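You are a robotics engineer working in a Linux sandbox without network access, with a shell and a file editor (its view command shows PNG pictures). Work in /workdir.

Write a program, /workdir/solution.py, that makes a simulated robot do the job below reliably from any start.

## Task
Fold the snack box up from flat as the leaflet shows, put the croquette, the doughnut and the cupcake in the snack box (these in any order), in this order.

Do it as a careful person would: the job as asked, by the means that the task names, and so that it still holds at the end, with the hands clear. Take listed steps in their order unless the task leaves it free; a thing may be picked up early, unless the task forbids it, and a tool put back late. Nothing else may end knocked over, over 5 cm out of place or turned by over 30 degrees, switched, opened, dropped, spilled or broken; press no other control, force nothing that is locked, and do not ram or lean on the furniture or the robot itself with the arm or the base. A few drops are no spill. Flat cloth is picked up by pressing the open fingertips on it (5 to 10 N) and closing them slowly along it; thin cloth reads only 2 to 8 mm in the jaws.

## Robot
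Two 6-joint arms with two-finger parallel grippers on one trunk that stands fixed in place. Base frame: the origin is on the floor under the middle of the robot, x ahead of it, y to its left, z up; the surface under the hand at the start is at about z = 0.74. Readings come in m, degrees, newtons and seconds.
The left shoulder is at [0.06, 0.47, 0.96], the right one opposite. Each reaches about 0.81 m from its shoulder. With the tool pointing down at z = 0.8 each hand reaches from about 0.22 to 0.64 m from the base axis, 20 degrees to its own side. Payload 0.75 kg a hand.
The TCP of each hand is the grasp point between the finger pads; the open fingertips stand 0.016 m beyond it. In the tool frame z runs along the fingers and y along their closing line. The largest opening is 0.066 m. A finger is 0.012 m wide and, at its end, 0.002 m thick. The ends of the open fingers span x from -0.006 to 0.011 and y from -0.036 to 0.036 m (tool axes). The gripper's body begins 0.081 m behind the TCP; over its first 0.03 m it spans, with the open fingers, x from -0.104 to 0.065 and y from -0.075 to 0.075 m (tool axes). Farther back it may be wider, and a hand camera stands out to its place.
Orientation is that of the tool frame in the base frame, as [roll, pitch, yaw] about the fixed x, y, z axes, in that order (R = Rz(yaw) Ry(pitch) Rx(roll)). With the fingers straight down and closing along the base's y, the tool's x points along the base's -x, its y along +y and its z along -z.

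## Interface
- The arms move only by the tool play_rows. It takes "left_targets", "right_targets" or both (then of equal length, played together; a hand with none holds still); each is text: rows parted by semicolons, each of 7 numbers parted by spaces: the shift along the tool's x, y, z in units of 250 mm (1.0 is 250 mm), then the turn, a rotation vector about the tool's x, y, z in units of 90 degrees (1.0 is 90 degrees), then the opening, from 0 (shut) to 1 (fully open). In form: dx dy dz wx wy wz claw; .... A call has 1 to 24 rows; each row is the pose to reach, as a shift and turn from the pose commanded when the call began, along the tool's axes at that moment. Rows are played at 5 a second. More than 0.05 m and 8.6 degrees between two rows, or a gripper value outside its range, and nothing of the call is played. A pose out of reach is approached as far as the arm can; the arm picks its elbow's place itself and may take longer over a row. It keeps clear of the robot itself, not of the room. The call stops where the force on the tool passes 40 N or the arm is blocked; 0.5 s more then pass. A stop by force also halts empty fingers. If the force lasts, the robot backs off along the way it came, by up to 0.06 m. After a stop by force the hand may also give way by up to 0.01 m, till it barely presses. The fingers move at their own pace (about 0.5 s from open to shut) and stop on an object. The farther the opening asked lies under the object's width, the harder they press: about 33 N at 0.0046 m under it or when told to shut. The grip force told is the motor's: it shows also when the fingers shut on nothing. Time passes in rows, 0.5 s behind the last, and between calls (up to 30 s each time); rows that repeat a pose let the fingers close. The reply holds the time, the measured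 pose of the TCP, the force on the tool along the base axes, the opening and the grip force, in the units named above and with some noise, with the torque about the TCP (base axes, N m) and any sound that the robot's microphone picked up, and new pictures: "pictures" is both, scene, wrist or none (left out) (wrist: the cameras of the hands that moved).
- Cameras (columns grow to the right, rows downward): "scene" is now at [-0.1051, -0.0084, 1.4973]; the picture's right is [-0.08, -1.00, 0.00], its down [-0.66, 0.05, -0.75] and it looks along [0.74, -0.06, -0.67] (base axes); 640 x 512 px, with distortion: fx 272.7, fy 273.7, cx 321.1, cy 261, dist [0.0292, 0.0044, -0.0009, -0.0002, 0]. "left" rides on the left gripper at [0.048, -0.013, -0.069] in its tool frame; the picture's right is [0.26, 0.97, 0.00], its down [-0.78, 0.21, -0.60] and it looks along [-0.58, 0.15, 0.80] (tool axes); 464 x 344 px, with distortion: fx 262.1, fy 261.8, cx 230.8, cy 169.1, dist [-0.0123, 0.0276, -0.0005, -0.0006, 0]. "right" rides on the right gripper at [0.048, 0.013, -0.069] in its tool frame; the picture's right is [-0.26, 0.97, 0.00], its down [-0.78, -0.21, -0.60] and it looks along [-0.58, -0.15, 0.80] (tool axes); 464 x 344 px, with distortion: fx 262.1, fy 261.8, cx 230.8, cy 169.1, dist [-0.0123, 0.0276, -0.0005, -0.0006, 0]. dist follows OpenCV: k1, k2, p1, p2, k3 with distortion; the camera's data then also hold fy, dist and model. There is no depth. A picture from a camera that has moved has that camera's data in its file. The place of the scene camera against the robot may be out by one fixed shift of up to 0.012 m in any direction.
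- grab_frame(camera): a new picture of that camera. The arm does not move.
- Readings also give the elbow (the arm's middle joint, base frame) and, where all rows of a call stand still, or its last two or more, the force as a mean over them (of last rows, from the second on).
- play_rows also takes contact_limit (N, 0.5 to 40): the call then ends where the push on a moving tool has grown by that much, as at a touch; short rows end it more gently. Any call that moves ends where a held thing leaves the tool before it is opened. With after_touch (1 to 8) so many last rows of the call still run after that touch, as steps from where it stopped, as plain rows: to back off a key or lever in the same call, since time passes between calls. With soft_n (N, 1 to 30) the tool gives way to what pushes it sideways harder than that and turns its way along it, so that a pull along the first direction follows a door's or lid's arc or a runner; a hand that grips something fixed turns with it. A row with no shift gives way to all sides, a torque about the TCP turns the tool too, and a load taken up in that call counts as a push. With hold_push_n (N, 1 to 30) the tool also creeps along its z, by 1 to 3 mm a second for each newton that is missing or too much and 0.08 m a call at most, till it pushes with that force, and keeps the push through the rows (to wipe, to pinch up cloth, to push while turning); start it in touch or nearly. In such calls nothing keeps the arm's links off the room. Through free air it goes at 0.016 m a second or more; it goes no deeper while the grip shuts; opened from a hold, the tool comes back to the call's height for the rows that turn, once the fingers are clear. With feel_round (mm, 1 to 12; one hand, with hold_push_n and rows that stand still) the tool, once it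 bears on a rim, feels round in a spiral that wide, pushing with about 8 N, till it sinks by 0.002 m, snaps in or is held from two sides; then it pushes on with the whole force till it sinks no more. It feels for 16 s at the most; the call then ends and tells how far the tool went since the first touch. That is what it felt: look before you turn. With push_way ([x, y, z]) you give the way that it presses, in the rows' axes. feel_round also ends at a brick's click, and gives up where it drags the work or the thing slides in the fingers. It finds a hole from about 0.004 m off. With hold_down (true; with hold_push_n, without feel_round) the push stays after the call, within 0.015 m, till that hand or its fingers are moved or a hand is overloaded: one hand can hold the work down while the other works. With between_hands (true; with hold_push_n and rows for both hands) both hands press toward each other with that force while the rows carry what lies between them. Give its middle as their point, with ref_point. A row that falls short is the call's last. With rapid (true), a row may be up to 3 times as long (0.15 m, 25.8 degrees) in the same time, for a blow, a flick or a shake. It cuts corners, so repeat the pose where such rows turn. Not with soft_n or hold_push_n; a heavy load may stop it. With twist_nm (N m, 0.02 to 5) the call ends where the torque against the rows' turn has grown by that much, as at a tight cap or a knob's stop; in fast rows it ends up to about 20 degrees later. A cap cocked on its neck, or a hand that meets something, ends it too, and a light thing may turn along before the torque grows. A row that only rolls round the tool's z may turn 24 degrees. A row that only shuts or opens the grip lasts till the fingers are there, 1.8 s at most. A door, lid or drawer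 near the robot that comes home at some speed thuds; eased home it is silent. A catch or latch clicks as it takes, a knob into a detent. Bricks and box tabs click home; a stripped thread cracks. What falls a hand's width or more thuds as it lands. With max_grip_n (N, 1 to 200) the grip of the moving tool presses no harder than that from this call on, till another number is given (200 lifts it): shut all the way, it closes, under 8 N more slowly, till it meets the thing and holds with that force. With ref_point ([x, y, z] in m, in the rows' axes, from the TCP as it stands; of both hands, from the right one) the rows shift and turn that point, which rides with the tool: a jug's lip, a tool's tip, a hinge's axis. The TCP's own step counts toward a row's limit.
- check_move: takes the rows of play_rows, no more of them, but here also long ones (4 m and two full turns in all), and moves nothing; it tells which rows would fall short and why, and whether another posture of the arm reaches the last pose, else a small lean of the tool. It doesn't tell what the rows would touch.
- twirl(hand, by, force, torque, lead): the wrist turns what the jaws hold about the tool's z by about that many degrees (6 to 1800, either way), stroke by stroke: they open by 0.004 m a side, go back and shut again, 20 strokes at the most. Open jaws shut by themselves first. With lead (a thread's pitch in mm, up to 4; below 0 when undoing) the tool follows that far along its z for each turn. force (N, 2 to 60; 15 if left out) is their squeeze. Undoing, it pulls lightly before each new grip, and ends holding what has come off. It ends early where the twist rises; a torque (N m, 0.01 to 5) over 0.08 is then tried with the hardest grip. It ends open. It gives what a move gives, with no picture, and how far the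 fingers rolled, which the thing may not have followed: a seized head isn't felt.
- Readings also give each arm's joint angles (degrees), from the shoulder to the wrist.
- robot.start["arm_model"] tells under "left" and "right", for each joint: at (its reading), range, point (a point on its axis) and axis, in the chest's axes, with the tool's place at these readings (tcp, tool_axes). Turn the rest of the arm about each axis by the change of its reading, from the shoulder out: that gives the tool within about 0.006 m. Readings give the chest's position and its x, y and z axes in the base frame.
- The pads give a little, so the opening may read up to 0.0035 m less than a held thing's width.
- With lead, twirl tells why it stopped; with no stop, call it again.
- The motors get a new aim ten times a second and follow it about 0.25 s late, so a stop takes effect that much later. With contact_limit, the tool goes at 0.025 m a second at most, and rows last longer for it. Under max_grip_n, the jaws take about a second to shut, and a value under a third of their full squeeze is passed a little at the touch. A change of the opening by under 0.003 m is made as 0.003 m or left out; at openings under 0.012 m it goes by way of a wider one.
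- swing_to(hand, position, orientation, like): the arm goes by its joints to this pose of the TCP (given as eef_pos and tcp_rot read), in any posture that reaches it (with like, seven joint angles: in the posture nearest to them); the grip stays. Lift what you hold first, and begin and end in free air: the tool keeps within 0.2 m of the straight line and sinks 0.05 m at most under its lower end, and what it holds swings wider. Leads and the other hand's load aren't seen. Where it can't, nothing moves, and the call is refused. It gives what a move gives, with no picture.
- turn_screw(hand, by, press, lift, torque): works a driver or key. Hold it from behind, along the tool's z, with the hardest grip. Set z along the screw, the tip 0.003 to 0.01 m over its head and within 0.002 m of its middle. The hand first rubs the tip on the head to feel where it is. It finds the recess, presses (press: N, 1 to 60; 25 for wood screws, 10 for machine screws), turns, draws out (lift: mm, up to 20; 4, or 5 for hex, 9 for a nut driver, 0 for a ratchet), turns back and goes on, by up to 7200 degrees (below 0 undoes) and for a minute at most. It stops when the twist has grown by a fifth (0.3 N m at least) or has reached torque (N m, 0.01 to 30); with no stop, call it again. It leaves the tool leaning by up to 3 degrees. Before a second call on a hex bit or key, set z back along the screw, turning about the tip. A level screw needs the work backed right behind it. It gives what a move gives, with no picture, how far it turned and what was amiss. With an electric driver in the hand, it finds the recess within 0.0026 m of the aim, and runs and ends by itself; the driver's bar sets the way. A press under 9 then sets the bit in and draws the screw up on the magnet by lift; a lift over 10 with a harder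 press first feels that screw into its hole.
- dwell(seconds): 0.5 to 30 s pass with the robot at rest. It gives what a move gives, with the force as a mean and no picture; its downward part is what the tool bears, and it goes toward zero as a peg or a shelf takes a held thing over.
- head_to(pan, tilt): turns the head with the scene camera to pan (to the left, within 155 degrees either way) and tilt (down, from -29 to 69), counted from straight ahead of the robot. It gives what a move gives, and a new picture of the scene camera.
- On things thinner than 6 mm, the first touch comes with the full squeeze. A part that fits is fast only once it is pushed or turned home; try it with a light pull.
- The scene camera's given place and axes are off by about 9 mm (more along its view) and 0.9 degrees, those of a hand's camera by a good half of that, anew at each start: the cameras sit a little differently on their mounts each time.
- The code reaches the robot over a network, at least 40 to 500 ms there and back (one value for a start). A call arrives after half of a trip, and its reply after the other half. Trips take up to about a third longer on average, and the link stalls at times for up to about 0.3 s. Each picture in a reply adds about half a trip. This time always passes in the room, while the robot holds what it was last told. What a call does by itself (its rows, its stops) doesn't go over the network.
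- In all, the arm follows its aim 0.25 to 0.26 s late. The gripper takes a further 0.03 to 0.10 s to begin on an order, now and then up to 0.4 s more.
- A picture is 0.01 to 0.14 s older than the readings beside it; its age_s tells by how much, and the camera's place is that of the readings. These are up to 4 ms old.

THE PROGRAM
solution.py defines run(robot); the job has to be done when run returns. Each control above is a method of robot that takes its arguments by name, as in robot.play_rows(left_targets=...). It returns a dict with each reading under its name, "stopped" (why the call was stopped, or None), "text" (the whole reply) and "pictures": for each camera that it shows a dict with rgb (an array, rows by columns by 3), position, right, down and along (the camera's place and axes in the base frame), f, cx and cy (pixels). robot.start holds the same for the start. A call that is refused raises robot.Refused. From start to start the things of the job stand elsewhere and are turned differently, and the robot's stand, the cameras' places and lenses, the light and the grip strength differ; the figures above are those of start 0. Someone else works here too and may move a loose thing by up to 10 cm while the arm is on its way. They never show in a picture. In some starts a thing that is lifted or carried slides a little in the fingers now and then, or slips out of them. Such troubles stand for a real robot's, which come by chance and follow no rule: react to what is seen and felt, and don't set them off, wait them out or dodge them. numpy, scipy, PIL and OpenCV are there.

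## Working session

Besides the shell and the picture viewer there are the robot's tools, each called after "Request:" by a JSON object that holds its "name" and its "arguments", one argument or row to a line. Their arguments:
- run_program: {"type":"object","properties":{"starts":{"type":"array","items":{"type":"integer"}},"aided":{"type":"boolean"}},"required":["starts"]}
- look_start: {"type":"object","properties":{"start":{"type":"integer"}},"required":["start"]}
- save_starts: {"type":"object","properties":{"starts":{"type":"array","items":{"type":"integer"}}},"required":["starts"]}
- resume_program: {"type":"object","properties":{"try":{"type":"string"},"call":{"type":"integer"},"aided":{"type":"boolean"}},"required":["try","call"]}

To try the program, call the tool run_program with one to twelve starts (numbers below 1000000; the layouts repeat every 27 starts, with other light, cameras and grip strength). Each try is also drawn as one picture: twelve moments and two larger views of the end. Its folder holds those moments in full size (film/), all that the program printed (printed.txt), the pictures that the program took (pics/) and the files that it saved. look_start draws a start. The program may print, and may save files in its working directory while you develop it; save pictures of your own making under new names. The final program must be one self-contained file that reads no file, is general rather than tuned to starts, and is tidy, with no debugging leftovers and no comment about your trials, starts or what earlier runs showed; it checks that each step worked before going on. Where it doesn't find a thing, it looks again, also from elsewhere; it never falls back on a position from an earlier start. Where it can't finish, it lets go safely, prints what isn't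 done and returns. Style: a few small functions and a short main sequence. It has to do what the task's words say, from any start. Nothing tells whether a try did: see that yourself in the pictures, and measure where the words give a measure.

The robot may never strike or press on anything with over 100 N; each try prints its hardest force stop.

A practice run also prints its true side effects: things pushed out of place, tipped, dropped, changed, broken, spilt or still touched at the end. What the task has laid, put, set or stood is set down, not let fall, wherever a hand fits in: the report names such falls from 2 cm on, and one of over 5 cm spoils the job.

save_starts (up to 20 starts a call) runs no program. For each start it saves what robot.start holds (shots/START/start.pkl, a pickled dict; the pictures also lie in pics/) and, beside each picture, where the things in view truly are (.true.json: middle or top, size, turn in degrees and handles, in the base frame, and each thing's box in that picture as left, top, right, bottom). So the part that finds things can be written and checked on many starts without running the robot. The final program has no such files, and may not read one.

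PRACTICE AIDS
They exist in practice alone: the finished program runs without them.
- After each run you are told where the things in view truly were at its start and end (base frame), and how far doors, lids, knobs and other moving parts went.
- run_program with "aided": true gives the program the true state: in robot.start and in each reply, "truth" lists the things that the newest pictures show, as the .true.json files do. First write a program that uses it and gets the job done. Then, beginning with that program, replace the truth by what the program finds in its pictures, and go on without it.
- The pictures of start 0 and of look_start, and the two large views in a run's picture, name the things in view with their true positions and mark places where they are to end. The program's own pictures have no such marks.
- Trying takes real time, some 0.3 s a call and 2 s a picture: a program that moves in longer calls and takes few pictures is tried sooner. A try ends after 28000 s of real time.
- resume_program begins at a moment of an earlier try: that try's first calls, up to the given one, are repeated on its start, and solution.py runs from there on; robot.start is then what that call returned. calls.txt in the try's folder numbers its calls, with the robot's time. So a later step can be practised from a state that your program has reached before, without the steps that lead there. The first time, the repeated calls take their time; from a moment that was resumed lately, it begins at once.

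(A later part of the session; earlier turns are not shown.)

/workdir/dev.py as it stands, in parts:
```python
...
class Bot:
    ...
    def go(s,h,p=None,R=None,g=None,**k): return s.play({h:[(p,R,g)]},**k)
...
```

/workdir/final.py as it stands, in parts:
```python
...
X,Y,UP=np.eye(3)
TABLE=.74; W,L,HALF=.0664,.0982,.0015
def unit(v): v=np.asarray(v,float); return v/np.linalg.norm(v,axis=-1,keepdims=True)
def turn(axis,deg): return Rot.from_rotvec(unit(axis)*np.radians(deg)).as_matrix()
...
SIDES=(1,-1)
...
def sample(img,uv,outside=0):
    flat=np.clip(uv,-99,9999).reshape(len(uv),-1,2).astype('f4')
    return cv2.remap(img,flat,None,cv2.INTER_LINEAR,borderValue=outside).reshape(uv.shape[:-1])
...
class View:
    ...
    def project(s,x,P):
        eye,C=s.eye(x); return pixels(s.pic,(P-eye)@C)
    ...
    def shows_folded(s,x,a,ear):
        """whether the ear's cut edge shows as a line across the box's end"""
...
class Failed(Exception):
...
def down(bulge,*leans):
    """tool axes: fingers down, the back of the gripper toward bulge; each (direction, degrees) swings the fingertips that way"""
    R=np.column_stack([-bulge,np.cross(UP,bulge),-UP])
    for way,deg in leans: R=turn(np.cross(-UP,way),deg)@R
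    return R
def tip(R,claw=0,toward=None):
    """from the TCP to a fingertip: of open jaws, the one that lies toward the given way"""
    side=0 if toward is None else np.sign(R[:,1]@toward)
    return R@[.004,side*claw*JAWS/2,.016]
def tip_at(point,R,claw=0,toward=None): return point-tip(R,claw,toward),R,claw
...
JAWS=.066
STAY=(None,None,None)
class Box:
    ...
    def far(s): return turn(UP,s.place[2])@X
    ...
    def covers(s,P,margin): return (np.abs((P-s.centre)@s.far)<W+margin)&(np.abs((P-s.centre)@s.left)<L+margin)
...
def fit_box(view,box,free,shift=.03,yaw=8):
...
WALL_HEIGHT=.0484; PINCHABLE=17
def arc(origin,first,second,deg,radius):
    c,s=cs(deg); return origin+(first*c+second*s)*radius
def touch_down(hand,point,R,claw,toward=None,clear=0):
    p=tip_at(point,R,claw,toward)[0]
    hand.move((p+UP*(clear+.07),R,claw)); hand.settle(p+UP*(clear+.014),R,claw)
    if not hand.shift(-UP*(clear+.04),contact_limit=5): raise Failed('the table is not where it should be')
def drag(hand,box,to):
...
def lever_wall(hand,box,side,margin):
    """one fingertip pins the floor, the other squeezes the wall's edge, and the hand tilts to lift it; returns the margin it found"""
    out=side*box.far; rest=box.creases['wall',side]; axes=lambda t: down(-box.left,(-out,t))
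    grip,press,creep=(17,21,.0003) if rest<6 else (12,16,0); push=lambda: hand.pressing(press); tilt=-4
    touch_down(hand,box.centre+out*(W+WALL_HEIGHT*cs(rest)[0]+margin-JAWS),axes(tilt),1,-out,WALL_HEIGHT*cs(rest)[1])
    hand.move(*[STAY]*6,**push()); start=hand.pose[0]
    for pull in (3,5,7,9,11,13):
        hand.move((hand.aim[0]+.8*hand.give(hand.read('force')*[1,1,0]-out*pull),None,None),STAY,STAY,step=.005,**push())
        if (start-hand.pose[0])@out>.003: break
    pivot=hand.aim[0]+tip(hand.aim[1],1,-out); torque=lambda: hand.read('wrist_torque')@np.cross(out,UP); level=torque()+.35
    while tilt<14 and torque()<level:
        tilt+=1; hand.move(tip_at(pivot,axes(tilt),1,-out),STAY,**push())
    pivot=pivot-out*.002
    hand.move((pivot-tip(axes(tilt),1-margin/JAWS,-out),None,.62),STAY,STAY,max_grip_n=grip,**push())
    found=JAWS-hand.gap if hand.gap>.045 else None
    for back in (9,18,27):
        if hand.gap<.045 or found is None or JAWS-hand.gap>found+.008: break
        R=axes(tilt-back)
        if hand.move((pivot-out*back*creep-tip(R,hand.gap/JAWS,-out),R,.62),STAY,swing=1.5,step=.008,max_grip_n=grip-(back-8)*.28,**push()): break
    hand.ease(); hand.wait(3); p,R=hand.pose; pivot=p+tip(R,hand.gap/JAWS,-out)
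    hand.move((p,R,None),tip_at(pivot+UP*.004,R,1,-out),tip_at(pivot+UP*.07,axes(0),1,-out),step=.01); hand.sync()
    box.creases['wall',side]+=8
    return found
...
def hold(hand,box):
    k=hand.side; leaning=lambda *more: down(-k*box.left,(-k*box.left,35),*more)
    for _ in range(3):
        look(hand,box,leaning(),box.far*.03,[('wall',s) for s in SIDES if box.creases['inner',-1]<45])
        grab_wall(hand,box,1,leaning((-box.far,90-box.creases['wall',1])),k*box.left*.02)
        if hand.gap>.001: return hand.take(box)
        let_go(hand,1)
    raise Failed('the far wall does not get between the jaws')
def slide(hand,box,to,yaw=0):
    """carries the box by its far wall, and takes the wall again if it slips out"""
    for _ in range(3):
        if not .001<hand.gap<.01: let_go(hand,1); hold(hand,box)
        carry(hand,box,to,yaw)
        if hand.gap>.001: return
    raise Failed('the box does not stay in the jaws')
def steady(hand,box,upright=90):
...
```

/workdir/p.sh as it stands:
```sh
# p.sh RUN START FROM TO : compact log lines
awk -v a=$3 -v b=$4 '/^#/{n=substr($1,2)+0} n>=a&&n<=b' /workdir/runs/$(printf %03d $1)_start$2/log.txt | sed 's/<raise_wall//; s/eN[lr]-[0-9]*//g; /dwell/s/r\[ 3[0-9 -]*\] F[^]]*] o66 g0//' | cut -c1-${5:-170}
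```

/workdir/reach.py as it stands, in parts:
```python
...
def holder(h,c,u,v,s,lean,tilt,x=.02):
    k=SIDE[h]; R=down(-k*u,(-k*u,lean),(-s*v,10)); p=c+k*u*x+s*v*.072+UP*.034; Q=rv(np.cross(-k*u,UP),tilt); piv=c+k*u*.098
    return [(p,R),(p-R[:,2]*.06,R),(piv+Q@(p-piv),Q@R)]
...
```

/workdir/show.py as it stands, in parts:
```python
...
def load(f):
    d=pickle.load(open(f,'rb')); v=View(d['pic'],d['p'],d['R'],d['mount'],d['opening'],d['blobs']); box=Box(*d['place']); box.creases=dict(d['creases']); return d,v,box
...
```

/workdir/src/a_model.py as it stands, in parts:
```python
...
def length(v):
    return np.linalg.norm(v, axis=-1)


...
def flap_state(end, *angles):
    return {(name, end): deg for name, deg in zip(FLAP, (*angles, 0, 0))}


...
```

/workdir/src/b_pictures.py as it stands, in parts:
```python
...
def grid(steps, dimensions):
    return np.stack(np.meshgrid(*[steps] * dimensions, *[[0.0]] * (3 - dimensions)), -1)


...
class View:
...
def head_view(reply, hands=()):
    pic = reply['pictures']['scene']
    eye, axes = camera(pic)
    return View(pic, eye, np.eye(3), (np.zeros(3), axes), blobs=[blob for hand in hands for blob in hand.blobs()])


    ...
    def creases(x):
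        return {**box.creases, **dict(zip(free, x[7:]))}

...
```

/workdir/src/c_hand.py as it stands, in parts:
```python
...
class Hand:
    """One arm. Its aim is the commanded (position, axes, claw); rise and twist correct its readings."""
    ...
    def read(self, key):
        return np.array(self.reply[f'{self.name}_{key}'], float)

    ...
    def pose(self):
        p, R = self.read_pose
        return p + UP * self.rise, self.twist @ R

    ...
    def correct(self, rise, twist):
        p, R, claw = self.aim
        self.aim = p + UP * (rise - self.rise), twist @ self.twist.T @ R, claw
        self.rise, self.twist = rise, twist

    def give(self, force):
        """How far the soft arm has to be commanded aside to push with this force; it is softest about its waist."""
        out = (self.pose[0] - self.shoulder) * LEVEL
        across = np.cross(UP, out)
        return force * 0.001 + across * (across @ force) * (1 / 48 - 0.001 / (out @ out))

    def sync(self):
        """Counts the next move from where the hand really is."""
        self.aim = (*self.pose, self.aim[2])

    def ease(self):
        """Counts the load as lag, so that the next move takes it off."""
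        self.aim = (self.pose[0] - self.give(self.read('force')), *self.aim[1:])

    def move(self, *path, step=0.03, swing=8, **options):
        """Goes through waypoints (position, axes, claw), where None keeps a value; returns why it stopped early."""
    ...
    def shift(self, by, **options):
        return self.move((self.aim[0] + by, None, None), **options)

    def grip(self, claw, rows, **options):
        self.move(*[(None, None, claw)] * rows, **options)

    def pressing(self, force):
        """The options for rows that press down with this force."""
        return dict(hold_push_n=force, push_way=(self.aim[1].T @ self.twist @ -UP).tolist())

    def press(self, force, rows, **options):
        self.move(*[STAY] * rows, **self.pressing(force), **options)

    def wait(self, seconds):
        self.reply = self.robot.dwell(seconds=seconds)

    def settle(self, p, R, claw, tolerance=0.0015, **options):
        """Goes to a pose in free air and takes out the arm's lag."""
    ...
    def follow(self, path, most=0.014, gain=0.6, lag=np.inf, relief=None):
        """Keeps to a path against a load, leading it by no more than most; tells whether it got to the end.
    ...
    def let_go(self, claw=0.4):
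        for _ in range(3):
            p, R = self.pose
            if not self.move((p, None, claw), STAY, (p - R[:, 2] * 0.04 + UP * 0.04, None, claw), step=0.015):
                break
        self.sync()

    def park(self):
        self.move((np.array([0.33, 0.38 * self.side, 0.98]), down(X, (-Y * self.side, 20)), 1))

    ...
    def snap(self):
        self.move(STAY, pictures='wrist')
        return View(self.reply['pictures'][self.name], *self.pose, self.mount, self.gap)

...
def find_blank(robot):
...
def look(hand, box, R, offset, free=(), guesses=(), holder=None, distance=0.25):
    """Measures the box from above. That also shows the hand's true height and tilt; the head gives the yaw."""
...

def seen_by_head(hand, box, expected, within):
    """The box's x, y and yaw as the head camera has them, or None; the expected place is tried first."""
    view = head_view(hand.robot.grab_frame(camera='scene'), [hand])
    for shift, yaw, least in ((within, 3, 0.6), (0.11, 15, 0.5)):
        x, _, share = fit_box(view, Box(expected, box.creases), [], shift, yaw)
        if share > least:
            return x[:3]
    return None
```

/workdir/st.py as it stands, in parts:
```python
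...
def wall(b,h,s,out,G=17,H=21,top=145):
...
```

```bash
cd /workdir && for r in runs/075_start* runs/072_start9 runs/072_start23 runs/072_start5; do echo -n "${r#runs/} "; grep -m1 "seen_by_head.*bring" $r/log.txt | grep -o "\[[0-9]* -*[0-9]* y-*[0-9]*" | tr '\n' ' '; grep -m1 "   head" $r/out.txt | tr -s ' ' | tr '\n' ' '; grep "== bring" $r/out.txt | cut -d' ' -f5-7; done; ./p.sh 75 10 482 497 100 | sed 's/ F[0-9]* N.*//'
```

```text
075_start1 [395 88 y89  head [406.8 70.6] -91.2 0.91 [370 47 y89]
075_start10 [383 73 y-88  head [392.5 82.4] -88.8 1.0 [375 15 y-88]
075_start2 [374 107 y-86  head [366.8 109.7] -87.5 1.0 [389 27 y-86]
075_start3 [378 103 y-87  head [383.5 105.9] -87.8 1.0 [377 27 y-87]
075_start4 [389 74 y89  head [395. 75.7] -91.3 1.0 [378 25 y89]
075_start5 [395 82 y-90  head [407.9 76.1] -91.6 1.0 [390 32 y-90]
075_start6 [384 103 y-88  head [381.4 85.5] -89.6 0.99 [386 44 y-88]
075_start8 [369 97 y-86  head [366.5 91.8] -85.5 1.0 [388 30 y-86]
072_start9 [392 84 y-90  head [374.4 62. ] -90.9 1.0 [398 52 y-89]
072_start23 [395 79 y88  head [408.6 74.5] -93.0 1.0 [369 30 y89]
072_start5 [393 82 y-90  head [406.2 76.4] -90.9 1.0 [386 33 y-88]
#482 723s view:244<look l[316 240 118] F[ 2 -1 -2] o66 g0 [392 89 y2]
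>>  look#482 d[-5 3] y0 dz3 w[-1.7 -0.4] q0.95 
>> == roll2 #482 723s [392 89 y2]
#483 726s l[327 401 224] F[ 0 -1 -2] o66 g0 [393 89 y2]
#484 726s carry:358<slide r[448 71 25] F[5 6 4] o2 g33 [392 87 y2]
#485 731s settle:226<carry r[392 27 39] F[ 2 -2 15] o2 g33 [413 82 y-85]
#486 732s settle:229<carry r[385 25 39] F[ 6 0 18] o2 g33 [409 79 y-87]
#487 732s settle:229<carry r[381 24 39] F[10 5 19] o2 g33 [406 78 y-88]
#488 733s settle:229<carry r[381 24 39] F[12 6 23] o2 g33 [406 78 y-88]
#489 735s carry:358<slide r[360 19 38] F[5 4 8] o2 g33 [383 73 y-88]
#490 735s seen_by_head:547<bring_box [383 73 y-88]
>>    head [392.5  82.4] -88.8 1.0
#491 736s carry:358<slide r[352 16 38] F[4 4 3] o2 g33 [374 70 y-88]
#492 738s settle:226<carry r[344 -39 39] F[1 4 0] o2 g33 [362 15 y-84 t1]
#493 739s settle:229<carry r[348 -43 42] F[0 3 1] o2 g33 [372 10 y-88 t4]
#494 739s settle:229<carry r[349 -42 43] F[ 1 2 -1] o2 g33 [374 10 y-88 t4]
#495 740s settle:229<carry r[349 -42 42] F[ 0 0 -2] o2 g33 [374 10 y-89 t4]
#496 742s carry:358<slide r[350 -38 40] F[-1 -3 6] o2 g33 [375 15 y-88 t2]
#497 745s let_go:368<bring_box r[329 -45 106] F[ 1 3 -2] o27 g0 [375 15 y-88]
>> == bring #497 745s [375 15 y-88]
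```

```bash
cd /workdir && python3 - <<'E'
s=open('/workdir/src/c_hand.py').read()
i=s.index('def seen_by_head')
s=s[:i]+'''def seen_by_head(hand, box, expected):
    """The box's x, y and yaw as the head camera has them, or None; the expected place is preferred."""
    view = head_view(hand.robot.grab_frame(camera='scene'), [hand])
    near, wide = (fit_box(view, Box(expected, box.creases), [], shift, yaw) for shift, yaw in ((0, 3), (0.11, 15)))
    x, _, share = wide if wide[2] > near[2] + 0.15 else near
    return x[:3] if share > 0.45 else None


'''
open('/workdir/src/c_hand.py','w').write(s)
E
cat > src/d_walls.py <<'E'
# ---------------------------------------------------------------- the long walls

def touch_down(hand, point, R, claw, toward=None, clearance=0):
    p = tip_at(point, R, claw, toward)[0]
    hand.move((p + UP * (clearance + 0.07), R, claw))
    hand.settle(p + UP * (clearance + 0.014), R, claw)
    if not hand.shift(-UP * (clearance + 0.04), contact_limit=5):
        raise Failed('the table is not where it should be')


def drag(hand, box, to):
    """Slides the blank with the fingertips pressed on its floor."""
    spot, way = box.centre + box.left * 0.06, np.r_[to - box.place[:2], 0]
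    touch_down(hand, spot, down(-box.left), 0)
    hand.press(8, 4)
    hand.move((hand.aim[0] + way * Y, None, None), (hand.aim[0] + way, None, None), step=0.01, **hand.pressing(8))
    hand.ease()
    box.place[:2] += (hand.pose[0] - spot)[:2]
    hand.move((hand.pose[0] + UP * 0.08, None, None), step=0.015)
    hand.sync()


def pin_floor(hand, box, side, margin, force):
    """One fingertip presses on the floor and pulls till the blank yields; the hand then tilts till the other one
    stands on the table, a margin outside the wall's edge. Returns the inner tip's place and the tilt."""
    out, rest, tilt = side * box.far, box.creases['wall', side], -4
    inner = box.centre + out * (HALF_WIDTH + WALL_HEIGHT * cos(rest) + margin - JAWS)
    touch_down(hand, inner, down(-box.left, (-out, tilt)), 1, -out, WALL_HEIGHT * sin(rest))
    hand.press(force, 6)
    start = hand.pose[0]
    for pull in (3, 5, 7, 9, 11, 13):
        aim = hand.aim[0] + 0.8 * hand.give(hand.read('force') * LEVEL - out * pull)
        hand.move((aim, None, None), STAY, STAY, step=0.005, **hand.pressing(force))
        if (start - hand.pose[0]) @ out > 0.003:
            break
    inner, torque = hand.aim[0] + tip(hand.aim[1], 1, -out), hand.read('wrist_torque')
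    while tilt < 14 and (hand.read('wrist_torque') - torque) @ np.cross(out, UP) < 0.35:
        tilt += 1
        hand.move(tip_at(inner, down(-box.left, (-out, tilt)), 1, -out), STAY, **hand.pressing(force))
    return inner - out * 0.002, tilt


def lever_wall(hand, box, side, margin):
    """With the floor pinned, the jaws squeeze the flat wall's edge and tilt to lift it; returns the true margin."""
    out = side * box.far
    squeeze, force, creep = (17, 21, 0.0003) if box.creases['wall', side] < 6 else (12, 16, 0)
    inner, tilt = pin_floor(hand, box, side, margin, force)
    p = inner - tip(down(-box.left, (-out, tilt)), 1 - margin / JAWS, -out)
    hand.move((p, None, 0.62), STAY, STAY, max_grip_n=squeeze, **hand.pressing(force))
    found = JAWS - hand.gap if hand.gap > 0.045 else None
    for deg in (9, 18, 27):
        if found is None or hand.gap < max(0.045, JAWS - found - 0.008):
            break
        R = down(-box.left, (-out, tilt - deg))
        if hand.move((inner - out * deg * creep - tip(R, hand.gap / JAWS, -out), R, 0.62), STAY, swing=1.5,
                     step=0.008, max_grip_n=squeeze - (deg - 8) * 0.28, **hand.pressing(force)):
            break
    hand.ease()
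    hand.wait(3)
    p, R = hand.pose
    inner = p + tip(R, hand.gap / JAWS, -out)
    hand.move((p, R, None), tip_at(inner + UP * 0.004, R, 1, -out),
              tip_at(inner + UP * 0.07, down(-box.left), 1, -out), step=0.01)
    hand.sync()
    box.creases['wall', side] += 8
    return found


def about_crease(hand, crease, out, deg):
    """The waypoints that turn the hand inward about a long wall's crease."""
    p, R, _ = hand.aim
    turns = (turn(np.cross(out, UP), part) for part in np.linspace(0, deg, 9))
    return [(crease + Q @ (p - crease), Q @ R, None) for Q in turns]


def grab_wall(hand, box, side, R, offset=0):
    """Shuts the jaws on the faces of a steep wall."""
    out = side * box.far
    p = arc(box.centre + offset + out * HALF_WIDTH + UP * HALF_CARD, out, UP, box.creases['wall', side], 0.033)
    hand.move((p - R[:, 2] * 0.06 + UP * 0.04, R, 0.9))
    hand.settle(p - R[:, 2] * 0.06, R, 0.9)
    hand.settle(p, R, 0.9, step=0.015)
    hand.move(*[(None, None, claw) for claw in (0.7, 0.5, 0.3, 0.15, 0, 0, 0)], max_grip_n=200)


def scoop_wall(hand, box, side, R, tilt, margin):
    """The jaws close on a partly raised wall while they rise with its edge; where they stall, they bend it on."""
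    def edge(deg):
        return arc(box.centre + out * HALF_WIDTH, out, UP, deg, WALL_HEIGHT)

    out, rest = side * box.far, box.creases['wall', side]
    depth = WALL_HEIGHT * sin(rest)
    touch_down(hand, edge(rest) - UP * depth + out * margin, R, 1, out, depth)
    table = hand.pose[0][2] + tip(R, 1, out)[2]
    hand.press(4, 3)
    outer = hand.aim[0] + tip(R, 1, out) - out * (margin + depth * sin(tilt) / cos(tilt))
    for part in np.split(np.linspace(rest, 90 - tilt if depth > 0.018 else rest + 25, 12), 4):
        path = []
        for deg in part:
            claw = 0.8 * depth * cos(deg + tilt) / sin(deg + tilt) / JAWS
            path += [tip_at(outer + edge(deg) - edge(rest), R, claw, out), STAY]
        hand.move(*path, max_grip_n=200, step=0.008, **hand.pressing(4))
    hand.grip(0, 4, **hand.pressing(4))
    hand.sync()
    if hand.gap > 0.0045:
        outer = hand.pose[0] + tip(R, hand.gap / JAWS, out)
        bent = np.degrees(np.arcsin(np.clip((depth + outer[2] - table) / WALL_HEIGHT, 0, 0.9))) - 5
        crease = outer * LEVEL + UP * TABLE + out * (depth * sin(tilt) - WALL_HEIGHT * cos(bent))
        path = about_crease(hand, crease, out, np.clip(68 - bent, 20, 45))
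        hand.move(*path, swing=4, **hand.pressing(4))
        hand.wait(3)
        hand.move(*path[::-1], swing=4)
        box.creases['wall', side] = 33


def pinch_wall(hand, box, side, margin):
    """Tells whether the wall ends upright and flat between the jaws."""
    out, rest = side * box.far, box.creases['wall', side]
    tilt = min(20, 90 - rest) if rest > 50 else 15
    R = down(-box.left, (-out, tilt))
    if rest > 50:
        grab_wall(hand, box, side, R)
        hand.press(4, 4)
        hand.sync()
    else:
        scoop_wall(hand, box, side, R, tilt, margin)
    if not holds_card(hand):
        return False
    crease = hand.pose[0] + R[:, 2] * (hand.pose[0][2] - TABLE - HALF_CARD) / cos(tilt)
    hand.move(*about_crease(hand, crease, out, tilt))
    box.place[:2] += out[:2] * ((crease - box.centre) @ out - HALF_WIDTH)
    box.creases['wall', side] = 90
    note_load(hand, box)
    return holds_card(hand)


def holds_card(hand, thickest=0.0045):
    return 0.001 < hand.gap < thickest


def note_load(hand, box):
    hand.load = hand.pose[0], hand.aim[1], box.place.copy()


def carry(hand, box, to, yaw=0):
    """Slides the box by its pinched wall."""
    p, R, place = hand.load
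    Q = turn(UP, yaw - place[2])
    p = np.r_[to, TABLE] + Q @ (p - np.r_[place[:2], TABLE])
    hand.shift(UP * 0.012)
    hand.settle(p + UP * 0.006, Q @ R, 0, step=0.02, swing=5, tolerance=0.004)
    hand.press(5, 8)
    hand.ease()
    box.place = np.r_[to + (hand.pose[0] - p)[:2], yaw]
    note_load(hand, box)


def sprung_back(deg):
    """Where a long wall stays after it has been bent this far."""
    return 0.675 * (deg - 18)


def overfold(hand, box, side, deg):
    """Card springs back, so the pinched wall is bent well past upright and kept there a while."""
    hand.sync()
    hand.shift(hand.give(-6 * UP))
    path = about_crease(hand, hand.aim[0] - UP * (hand.pose[0][2] - TABLE - HALF_CARD), side * box.far, deg - 90)
    hand.move(*path, step=0.01)
    hand.wait(6)
    hand.move(*path[::-1], step=0.01)
    box.creases['wall', side] = sprung_back(deg)


def fold_long_wall(hand, box, side, lifting_spot, folding_spot, deg):
    """Levers the wall up until the jaws can take it, then overfolds it to deg, looking before every step."""
    margin, walls = 0.009, [('wall', s) for s in SIDES]
    guesses = [{('wall', side): guess} for guess in (10, 35, 60, 85)]
    for _ in range(16):
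        look(hand, box, down(-box.left), side * box.far * 0.065, walls, guesses)
        if box.creases['wall', side] > sprung_back(deg) - 11:
            return
        if length(box.place[:2] - lifting_spot) > 0.07:
            drag(hand, box, lifting_spot)
        elif box.creases['wall', side] < 17:
            found = lever_wall(hand, box, side, margin)
            margin = np.clip(margin + (0.004 if found is None else 0.009 - found), 0.002, 0.02)
        elif pinch_wall(hand, box, side, margin + 0.001):
            carry(hand, box, folding_spot)
            if holds_card(hand):
                overfold(hand, box, side, deg)
            hand.let_go()
        else:
            hand.let_go(1)
    raise Failed('a long wall does not stay up')


def fold_long_walls(hand, box, x):
    """Draws the blank clear of the tray and folds its long walls; the second has less room to overfold."""
    look(hand, box, down(-box.left), box.left * 0.03, distance=0.3)
    lifting_spot = np.array([max(box.place[0] - 0.02, 0.4), 0.29 + 0.06 * min(box.far[1], 0)])
    folding_spot = np.array([x, 0.31])
    drag(hand, box, lifting_spot)
    fold_long_wall(hand, box, -1, lifting_spot, folding_spot, 145)
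    fold_long_wall(hand, box, 1, folding_spot, folding_spot, 127)


# ---------------------------------------------------------------- holding the box by its far wall

def hold(hand, box):
    """Takes the far wall, with the gripper leaning away from the other hand's end."""
    away = hand.side * box.left
    for _ in range(3):
        look(hand, box, down(-away, (-away, 35)), box.far * 0.03, [] if box.rigid else [('wall', s) for s in SIDES])
        away = hand.side * box.left
        grab_wall(hand, box, 1, down(-away, (-away, 35), (-box.far, 90 - box.creases['wall', 1])), away * 0.02)
        if holds_card(hand, 0.01):
            return note_load(hand, box)
        hand.let_go(1)
    raise Failed('the far wall does not get between the jaws')


def slide(hand, box, to, yaw=0):
    """Carries the held box to a place, and takes it again if it slips out."""
    for _ in range(3):
        if not holds_card(hand, 0.01):
            hand.let_go(1)
            hold(hand, box)
        carry(hand, box, to, yaw)
        if holds_card(hand, 0.01):
            return
    raise Failed('the box does not stay in the jaws')


def steady(hand, box, deg=90):
    """Sets the held wall to this angle, while it is still free, and presses the box on the table."""
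    if not holds_card(hand, 0.01):
        slide(hand, box, box.place[:2].copy())
    deg = box.creases['wall', 1] if box.rigid else deg
    hand.sync()
    path = about_crease(hand, hand.aim[0] * LEVEL + UP * TABLE, box.far, deg - box.creases['wall', 1])
    hand.move(path[-1], swing=4)
    hand.load, box.creases['wall', 1] = (*hand.aim[:2], hand.load[2]), deg
    hand.press(10, 8, hold_down=True)


E
cat > src/e_ends.py <<'E'
# ---------------------------------------------------------------- the ends

# The inner fingertip's way over an end: millimetres out from the outer wall's crease and up, lean, opening in mm.
ROLL_OVER = [(78, 53, 35, 0), (45, 54, 35, 0), (23, 66, 35, 25), (4, 72, 35, 50), (-11, 73, 35, 50),
             (-22, 68, 33, 50), (-31, 59, 28, 52), (-35, 47, 20, 54), (-34, 34, 10, 52)]
ROLL_CREASED = [(20, 64, 32, 40), (17, 49, 32, 38), (2, 48, 32, 32), (-12, 46, 32, 28), (-20, 40, 28, 28),
                (-23, 30, 16, 32)]
ROLL_DOWN = [(-29, 20, 3, 48), (-26, 6, 0, 44)]


def slanted(hand, box, lean=33):
    return down(box.far, (-hand.side * box.left, lean))


def look_at_end(hand, box, holder, free=(), guesses=()):
    free = [*free] if box.rigid else [('wall', 1), *free]
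    return look(hand, box, slanted(hand, box), hand.side * box.left * 0.09, free, guesses, holder)


def fold_ear(hand, box, side, first, radius):
    """A fingertip sweeps the ear round, from the angle first to well past its place."""
    def at(deg):
        return tip_at(arc(crease, end, -out, deg, np.interp(deg, (10, 70), (radius, 0.047))), R)

    out, end, R = side * box.far, hand.side * box.left, slanted(hand, box, 38 if side > 0 else 33)
    crease = arc(box.centre + end * EAR_CREASE + out * HALF_WIDTH, out, UP, box.creases['wall', side], 0.012)
    p = at(first)[0] + out * (0.047 - radius) / 2
    hand.move((p + UP * 0.07, R, 0))
    hand.settle(p + UP * 0.05, R, 0)
    hand.settle(p, R, 0, step=0.015)
    if hand.follow(map(at, np.linspace(first, 132, 14)[1:]), most=0.016, lag=0.032):
        hand.wait(5)
        hand.move(*map(at, np.linspace(132, 60, 7)), (at(60)[0] + UP * 0.06 + end * 0.03, R, 0), step=0.012)
        box.creases['ear', side, hand.side] = 80
    else:
        p = hand.pose[0]
        hand.move((p + end * 0.02, R, 0), (p + end * 0.03 + UP * 0.07, R, 0), step=0.012)


def fold_ears(hand, box, holder):
    ears = todo = [('ear', side, hand.side) for side in (-1, 1)]
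    look_at_end(hand, box, holder)
    for first, shorter in ((-48, 0), (-70, 0.006), (-70, 0), (-70, 0.01)):
        for _, side, _ in todo:
            fold_ear(hand, box, side, first, (0.045 if side < 0 else 0.037) - shorter)
        view, x = look_at_end(hand, box, holder, guesses=[{ear: 0} for ear in ears])
        todo = [ear for ear in ears if not view.shows_folded(x, box.creases, ear)]
        box.creases.update({ear: 0 if ear in todo else 83 for ear in ears})
        if not todo:
            return
    raise Failed('an ear does not stay folded in')


def lift_flap(hand, box, holder):
    """The holder tips the box up; a finger goes under the end's flap and lifts it."""
    def at(out, up, lean=48):
        return tip_at(box.centre + end * (HALF_LENGTH + out) + UP * up, slanted(hand, box, lean), 1, end)

    end, (p, R) = hand.side * box.left, holder.pose
    pivot, Q = box.centre - end * 0.2, turn(np.cross(end, UP), 9.7)
    holder.sync()
    holder.ease()
    holder.settle(p + UP * 0.006, R, 0, tolerance=0.003)
    hand.move(at(0.135, 0.1))
    holder.settle(pivot + Q @ (p - pivot), Q @ R, 0, swing=4)
    hand.settle(*at(0.125, 0.06), step=0.015)
    hand.settle(*at(0.076, 0.025), step=0.01)
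    holder.move((p, R, 0), step=0.005, swing=2)
    holder.press(10, 8, hold_down=True)
    hand.follow([at(radius * cos(deg), radius * sin(deg), 55 - deg / 5)
                 for radius, deg in ((0.074, 32), (0.068, 45), (0.062, 60), (0.06, 75), (0.06, 88), (0.06, 98))])
    hand.wait(2)
    hand.move(at(0.016, 0.058, 37), at(0.042, 0.042, 37), at(0.125, 0.09, 37), step=0.012)
    hand.sync()


def raise_flap(hand, box, holder):
    outer = 'outer', hand.side
    for _ in range(4):
        steady(holder, box)
        lift_flap(hand, box, holder)
        box.creases[outer] = 49
        look_at_end(hand, box, holder, [outer], [{outer: 0}, {outer: 25}])
        if box.creases[outer] > 35:
            return
    raise Failed('an end wall does not come up')


def nudge_near_wall(hand, box):
    """Sets the free long wall upright, else its ear stands too high for the flap to roll over it."""
    def at(out, up):
        point = box.centre + hand.side * box.left * 0.06 - box.far * (HALF_WIDTH + out) + UP * up
        return tip_at(point, slanted(hand, box))

    hand.move(at(0.04, 0.11))
    hand.settle(*at(0.04, 0.034), step=0.015, tolerance=0.003)
    hand.follow([at(out, 0.034) for out in (0.02, 0.01, 0.005)], most=0.008)
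    hand.move(at(0.035, 0.04), at(0.04, 0.11), step=0.015)
    box.creases['wall', -1] = max(box.creases['wall', -1], 84)


def roll_flap(hand, box):
    """The inner finger rolls the flap over the ears and down; tells whether it got there."""
    end = hand.side * box.left
    way = (ROLL_CREASED if box.creases['inner', hand.side] > 30 else ROLL_OVER) + ROLL_DOWN
    (p, R, claw), *path = [tip_at(box.centre + end * HALF_LENGTH + (end * out + UP * up) / 1000,
                                  slanted(hand, box, lean), gap / 1000 / JAWS, -end) for out, up, lean, gap in way]
    hand.move((p + end * 0.015 + UP * 0.05, R, claw), (p + end * 0.015 + UP * 0.022, R, claw))
    hand.settle(p, R, claw)
    return hand.follow(path, relief=end * 0.004 + UP * 0.003)


def squeeze_flap(hand, box):
    """The jaws squeeze the rolled flap flat, rocking to ease its tabs over the floor; tells whether it is."""
    end = hand.side * box.left
    for claw in (0.5, 0.35, 0.25, 0.15, 0, 0):
        hand.move((hand.aim[0] + 0.5 * hand.give(hand.read('force') * LEVEL), None, claw), STAY, STAY, max_grip_n=200)
    for lean in (8, 11, 14, 14):
        if hand.gap < 0.0115:
            break
        (p, R, _), Q = hand.aim, turn(np.cross(UP, end), lean)
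        pivot = p + tip(R, hand.gap / JAWS, end)
        hand.move((pivot + Q @ (p - pivot), Q @ R, 0), STAY, STAY, (p, R, 0), STAY, STAY, swing=3)
    return 0.004 < hand.gap < 0.0115


def seat_tabs(hand, box, clicks):
    """Strokes the squeezed flap down, lets go, and presses on its top until the hand has heard so many clicks."""
    if hand.clicks < clicks:
        hand.sync()
        hand.move((None, None, 0.2), STAY, (hand.aim[0] + UP * 0.012, None, None), STAY)
        hand.grip(0, 3, max_grip_n=14)
        hand.press(12, 5)
        hand.ease()
    p, R = hand.pose
    top = p * LEVEL + UP * (TABLE + 0.076) - hand.side * box.left * 0.001
    hand.let_go()
    for force in (16, 24):
        hand.settle(top + UP * 0.01, R, 0.05)
        hand.settle(top, R, 0.05)
        hand.press(force, 8)
        hand.sync()
        hand.move((top + UP * 0.02, R, None), step=0.015)
        if hand.clicks >= clicks:
            break


def lock_flap(hand, box, holder):
    """Rolls the flap in until it stays there by its tabs."""
    locked, *sprung = (flap_state(hand.side, *angles) for angles in ((90, 82, 99), (52, 55, 50), (51, 33, 70), (50,)))
    for _ in range(4):
        if not box.rigid:
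            nudge_near_wall(hand, box)
        clicks = hand.clicks + 2
        if roll_flap(hand, box) and squeeze_flap(hand, box):
            seat_tabs(hand, box, clicks)
            box.creases.update(locked)
        else:
            hand.let_go(0.6)
            box.creases.update(sprung[0])
        look_at_end(hand, box, holder, guesses=[locked, *sprung, flap_state(hand.side, 35, 55)])
        if box.creases['inner', hand.side] > 90:
            box.creases.update({('wall', 1): 90, ('wall', -1): 88, **{('ear', s, hand.side): 90 for s in SIDES}})
            return
        steady(holder, box, 88)
    raise Failed('an end wall does not lock')


def fold_end(hand, box, holder, folding_spot, rolling_spot):
    """Ears in, outer wall up and inner wall rolled in, while the other hand holds the box."""
    hold(holder, box)
    slide(holder, box, folding_spot)
    steady(holder, box, 88)
    fold_ears(hand, box, holder)
    raise_flap(hand, box, holder)
    slide(holder, box, rolling_spot)
    steady(holder, box)
    look_at_end(hand, box, holder, [('outer', hand.side)])
    lock_flap(hand, box, holder)


def hand_over(holder, box, other, spots, yaw):
    """The holder slides the box through these spots and leaves it; the other hand keeps out of the way."""
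    other.park()
    for spot in spots:
        slide(holder, box, spot, yaw)
    holder.let_go()


E
cat > src/f_food.py <<'E'
# ---------------------------------------------------------------- the food

TRAY, LIFT = TABLE + 0.004, 0.064
TINT_AXES = np.array([(1, -2, 1), (1, 0, -1), (1 / 3, 1 / 3, 1 / 3)]).T


class Food:
    """Half its length and width, the height of its coloured part, its tint and how much that varies."""

    def __init__(self, name, half, height, tint, spread):
        self.name, self.half, self.height, self.tint, self.spread = name, np.array(half), height, tint, spread
        self.oblong, self.claw = half[0] > half[1], min(1, (2 * half[1] + 0.016) / JAWS)


CROQUETTE = Food('croquette', (0.038, 0.018), 0.015, (-0.29, 0.98, 4.65), (0.16, 0.27, 0.5))
CUPCAKE = Food('cupcake', (0.0225, 0.0225), 0.029, (0.38, 0.26, 5.1), (0.19, 0.27, 0.5))
DOUGHNUT = Food('doughnut', (0.027, 0.027), 0.014, (0.07, 0.4, 3.85), (0.11, 0.27, 0.5))
FOODS = CROQUETTE, CUPCAKE, DOUGHNUT


def match_food(view, food, around, reach, box=None):
    """The best match near a place, outside the box if one is given: its score, its middle and the way it lies."""
    def plane(half):
        return grid(np.arange(-int(half / cell), int(half / cell) + 1) * cell, 2)[:, :, 0]

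    def mean_likeness(mask, least_seen):
        like, share = (cv2.filter2D(image, -1, mask / mask.sum(), borderType=0) for image in (likeness, seen))
        return like / np.maximum(share, least_seen)

    cell = max(0.001, reach / 100)
    places = plane(reach + 0.05) + [*around[:2], TRAY + food.height]
    uv = view.project(np.zeros(7), places - UP * TABLE)
    seen = 1 - sample(view.fingers, uv, 1)
    likeness = np.exp(-0.5 * length((view.colours @ TINT_AXES - food.tint) / food.spread) ** 2)
    likeness = sample(likeness.astype('f4'), uv) * seen
    excluded = (np.abs(places - around)[..., :2].max(2) > reach + 0.01) | (box is not None and box.covers(places, 0.02))
    matches = []
    for yaw in range(0, 180 if food.oblong else 1, 4):
        patch = (plane(0.05) @ turn(UP, yaw))[..., :2]
        body, wider = (((patch / (food.half + more)) ** (4 if food.oblong else 2)).sum(2) < 1 for more in (0, 0.01))
        score = np.where(excluded, -1, mean_likeness(body, 0.7) - mean_likeness(wider & ~body, 0.5))
        matches.append((score.max(), places.reshape(-1, 3)[score.argmax()], turn(UP, yaw) @ X))
    return max(matches, key=lambda match: match[0])


def outward(hand, point):
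    return unit((point - hand.shoulder) * LEVEL)


def reaching(hand, point, R):
    """Leans the tool outward as far as the arm's reach asks for."""
    for _ in range(35):
        if length((point - R[:, 2] * 0.2 - hand.shoulder) * LEVEL) > 0.578:
            R = turn(np.cross(-UP, outward(hand, point)), 1) @ R
    return R


def survey(hand, box, food):
    """Looks over the table from one place after another; returns the food's middle and lie, or None."""
    for x, y in (0.47, -0.27), (0.4, -0.4), (0.58, -0.24), (0.42, -0.14), (0.52, -0.42), (0.38, -0.26), (0.5, -0.03):
        spot = np.array([x, y, TRAY])
        for view in hand.view(spot, down(outward(hand, spot)), 0.33), head_view(hand.reply):
            score, at, lie = match_food(view, food, spot, 0.18, box)
            if score > 0.3:
                return at, lie
    return None


def hover(hand, at, bulge, height):
    """A picture from this high over a place."""
    R = reaching(hand, at, down(bulge))
    p = at - R[:, 2] * height + R[:, 0] * (0.004 + 0.4 * (height - 0.042))
    p[0] = max(p[0], min(at[0], 0.29))
    hand.settle(p, R, 1, tolerance=height / 15)
    return hand.snap()


def home_in(hand, box, food, at, bulge):
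    """Comes down over the food, looking from ever closer; returns its middle and the way for the gripper's back,
    which keeps the fingers clear of other food, or None if it is gone."""
    others = [other for other in FOODS if other is not food and other not in box.inside]
    for height, reach in (0.16, 0.1), (0.085, 0.07), (0.042, 0.03):
        bulge = bulge * np.copysign(1, bulge @ outward(hand, at))
        view = hover(hand, at, bulge, height)
        score, seen, lie = match_food(view, food, at, reach)
        if score < 0.22 or length((seen - at) * LEVEL) > height * 0.45:
            return None
        at = seen
        if food.oblong:
            bulge = lie * np.copysign(1, lie @ bulge)
        elif height > 0.05:
            for score, beside, _ in (match_food(view, other, at, 0.075) for other in others):
                if score > 0.3 and 0.02 < length((beside - at) * LEVEL) < 0.075:
                    bulge = unit((beside - at) * LEVEL)
    return at, bulge


def holds_food(hand):
    return hand.aim[2] == 0 and hand.gap > 0.02


def pick(hand, food, at, R):
    """Straddles the food, feels for the tray and grips lightly; tells whether it holds the food."""
    def tips_up(height):
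        return at - R[:, 0] * 0.004 + R[:, 2] * (TRAY + height - at[2] - tip(R)[2]) / R[2, 2], R, food.claw

    hand.settle(*tips_up(food.height + 0.022))
    hand.follow(map(tips_up, np.linspace(food.height + 0.015, 0.012, 4)), most=0.01, gain=0.8)
    hand.shift(R[:, 2] * 0.03, step=0.0025, contact_limit=3)
    hand.ease()
    if hand.pose[0][2] > tips_up(0.008)[0][2]:
        return False
    hand.shift(UP * food.height / 3)
    hand.grip(0, 8, max_grip_n=4)
    return holds_food(hand)


def set_down(hand, food, p, R):
    """Lowers the food until it touches, then lets go."""
    hand.follow([(p + UP * up, R, 0) for up in (0.05, 0.038, 0.026, 0.014)], most=0.01, gain=0.8)
    hand.shift(-UP * 0.025, step=0.0025, contact_limit=3)
    hand.grip(food.claw, 3)
    hand.ease()
    hand.shift(-R[:, 2] * 0.075, step=0.012)
    hand.sync()


def free_place(hand, box, food):
    """Where the food's middle is to go, and the way for the gripper's back there.

    The croquette lies across the middle. The others go beside it, and from close by it shows the hand's error.
    """
    centre = box.centre + UP * (2 * HALF_CARD + food.height)
    if food.oblong:
        return centre, -box.far
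    middle = box.inside[CROQUETTE][1] if CROQUETTE in box.inside else 0
    narrow = np.copysign(1, box.inside[CUPCAKE][1] - middle if CUPCAKE in box.inside else middle)
    if CROQUETTE in box.inside:
        expected = box.centre + turn(UP, box.place[2]) @ box.inside[CROQUETTE]
        score, at, _ = match_food(hover(hand, expected, box.left, 0.085), CROQUETTE, expected, 0.03)
        hand.shift(UP * 0.04)
        centre = centre + (at - expected) * LEVEL * (score > 0.2)
    return centre + box.left * (middle + (narrow if food is CUPCAKE else -narrow) * 0.1055) / 2, box.left


def deliver(hand, box, food, p, R, box_seen):
    """Carries the lifted food to this pose in the box; tells whether it is held there and the box hasn't moved."""
    if holds_food(hand):
        hand.settle(p + UP * LIFT, R, 0, step=0.02, swing=6, tolerance=0.003)
    now = None if box_seen is None else seen_by_head(hand, box, box_seen)
    if now is not None and length((now - box_seen)[:2]) > 0.015:
        box.place += now - box_seen
        return False
    if holds_food(hand):
        set_down(hand, food, p, R)
        return True
    return False


def fetch(hand, box, food, deg):
    """One go at moving the food into the box, with the jaws turned by deg; tells whether it was set down there."""
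    corrections, box_seen = (hand.rise, hand.twist), seen_by_head(hand, box, box.place)
    place, place_bulge = free_place(hand, box, food)
    found = survey(hand, box, food)
    if found:
        hand.correct(0, turn(UP, hand.spin))
        found = home_in(hand, box, food, found[0], found[1] if food.oblong else turn(UP, deg) @ outward(hand, found[0]))
    if not found:
        return False
    at, bulge = found
    R = reaching(hand, at, down(bulge))
    if not pick(hand, food, at, R):
        return False
    start = hand.pose[0]
    hand.settle(start + UP * LIFT, R, 0, step=0.015, tolerance=0.004)
    hand.correct(*corrections)
    S = reaching(hand, place, down(place_bulge) @ down(bulge).T @ R)
    placed = deliver(hand, box, food, place - S @ ((at - start) @ R * [1, 0, 1]), S, box_seen)
    if holds_food(hand):
        hand.settle(start + UP * LIFT, R, 0, step=0.02, swing=6, tolerance=0.003)
        set_down(hand, food, start, R)
    return placed


def look_into(hand, box):
    look(hand, box, reaching(hand, box.centre, down(box.left)), box.left * 0.015, distance=0.29)


def pack(hand, box, food):
    """Fetches the food until it is seen in the box."""
    for deg in (0, 0, 50, -50, 0, 50):
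        placed = fetch(hand, box, food, deg)
        p = hand.pose[0]
        hand.move((None, None, food.claw), (np.r_[p[:2], max(p[2], TABLE + 0.14)], None, None), step=0.015)
        look_into(hand, box)
        score, at, _ = match_food(hand.snap(), food, box.centre, 0.08)
        if score > (0.12 if placed else 0.22) and box.covers(at, -0.018):
            box.inside[food] = turn(UP, -box.place[2]) @ (at - box.centre)
            return


# ---------------------------------------------------------------- the job

def withdraw(hands):
    """Sets down what the hands still hold, lets go and parks them."""
    for hand in hands:
        hand.sync()
        if holds_food(hand):
            hand.shift(-UP * 0.1, step=0.005, contact_limit=3)
        if hand.pose[0][2] < TABLE + 0.1:
            hand.let_go(min(1, max(0.4, hand.gap / JAWS + 0.2)))
    for hand in hands:
        hand.park()


def do_job(robot, left, right, done):
    withdraw([right, left])
    box = find_blank(robot)
    x = max(box.place[0] - 0.04, 0.4)
    fold_long_walls(left, box, x)
    fold_end(right, box, left, [0.39, 0.165], [0.385, 0.09])
    hand_over(left, box, right, [[0.39, 0.075]], 0)
    left.park()
    fold_end(left, box, right, [0.39, 0.075], [0.39, 0.075])
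    done.append('box')
    hand_over(right, box, left, [[0.39, 0.09], [max(0.38, x - 0.05), 0.04]], -90)
    look_into(right, box)
    for food in FOODS:
        pack(right, box, food)
        if food in box.inside:
            done.append(food)


def run(robot):
    left, right, done = Hand(robot, 'left'), Hand(robot, 'right'), []
    for step in (lambda: do_job(robot, left, right, done), lambda: withdraw([right, left])):
        try:
            step()
        except (Failed, robot.Refused) as reason:
            print('Stopped:', reason)
    missing = ['the box is not folded'] * ('box' not in done)
    missing += [f'the {food.name} is not in the box' for food in FOODS if food not in done]
    print('Not done: ' + '; '.join(missing) if missing else 'The box is folded and the food is in it.')
E
cat > build.py <<'E'
import glob
open('/workdir/final.py','w').write(''.join(open(f).read() for f in sorted(glob.glob('/workdir/src/*.py'))))
E
python3 build.py; wc final.py; awk 'length>120{print FILENAME": "FNR": "length}' final.py; python3 -c "import final"; sed -n 1,60p fake.py
```

```text
 1273  7651 56693 final.py
import sys,os,runpy,copy
sys.path.insert(0,'/workdir')
from dev import *
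class Fake:
    class Refused(Exception): pass
    def __init__(s,n):
        s.start=pickle.load(open(f'/workdir/shots/{n}/start.pkl','rb'))
        T={}
        for c in ['scene','left','right']:
            for t in json.load(open(f'/workdir/shots/{n}/pics/000_{c}.true.json'))['things']: T[t['name']]=t
        s.start['truth']=list(T.values()); s.P={h:pose(s.start,h) for h in HANDS}; s.g={h:1 for h in HANDS}; s.n=0; s.warn=set()
    def reply(s,stopped=None):
        r={k:v for k,v in s.start.items() if k!='arm_model'}; r['stopped']=stopped; r['text']='time'; r['pictures']=s.start['pictures']; s.n+=1
        for h in HANDS:
            p,R=s.P[h]; r[h+'_eef_pos']=list(p); r[h+'_tcp_rot']=list(Rot.from_matrix(R).as_euler('xyz',degrees=True)); r[h+'_opening']=s.g[h]*.066
            r[h+'_joint angles']=list(np.insert(joints(h,p,R)[0],2,0))
        return r
    def play_rows(s,left_targets=None,right_targets=None,contact_limit=None,**k):
        stopped=None
        for h,t in (('left',left_targets),('right',right_targets)):
            if not t: continue
            p0,R0=s.P[h]; rows=np.array([r.split() for r in t.split(';')],float); assert len(rows)<=24
            for i,r in enumerate(rows):
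                p,R=p0+R0@r[:3]*.25,R0@Rot.from_rotvec(r[3:6]*np.pi/2).as_matrix(); s.g[h]=r[6]
                z=(p+tip(R,low(R),r[6]))[2]
                if z<.741: 
                    p=p+[0,0,.741-z]
                    if contact_limit: stopped=f"stopped in row {i+1} row's line"
                s.P[h]=(p,R); q,m=joints(h,p,R)
                if (m<.005 or q[4]<10 or q[4]>122 or abs(q[5])>172 or q[1]>69 or abs(q[3])>150) and (s.n//12,h) not in s.warn: s.warn.add((s.n//12,h)); print('call',s.n+1,h,J(h,p,R))
                if stopped: break
        return s.reply(stopped)
    def swing_to(s,hand,position,orientation,like=None):
        s.P[hand]=(np.array(position),Rot.from_euler('xyz',orientation,degrees=True).as_matrix()); return s.reply()
    def __getattr__(s,n): return lambda **k: s.reply()
os.makedirs('/tmp/fake',exist_ok=True); os.chdir('/tmp/fake')
runpy.run_path('/workdir/solution.py')['run'](Fake(int(sys.argv[1]))); print('fake ok')
```

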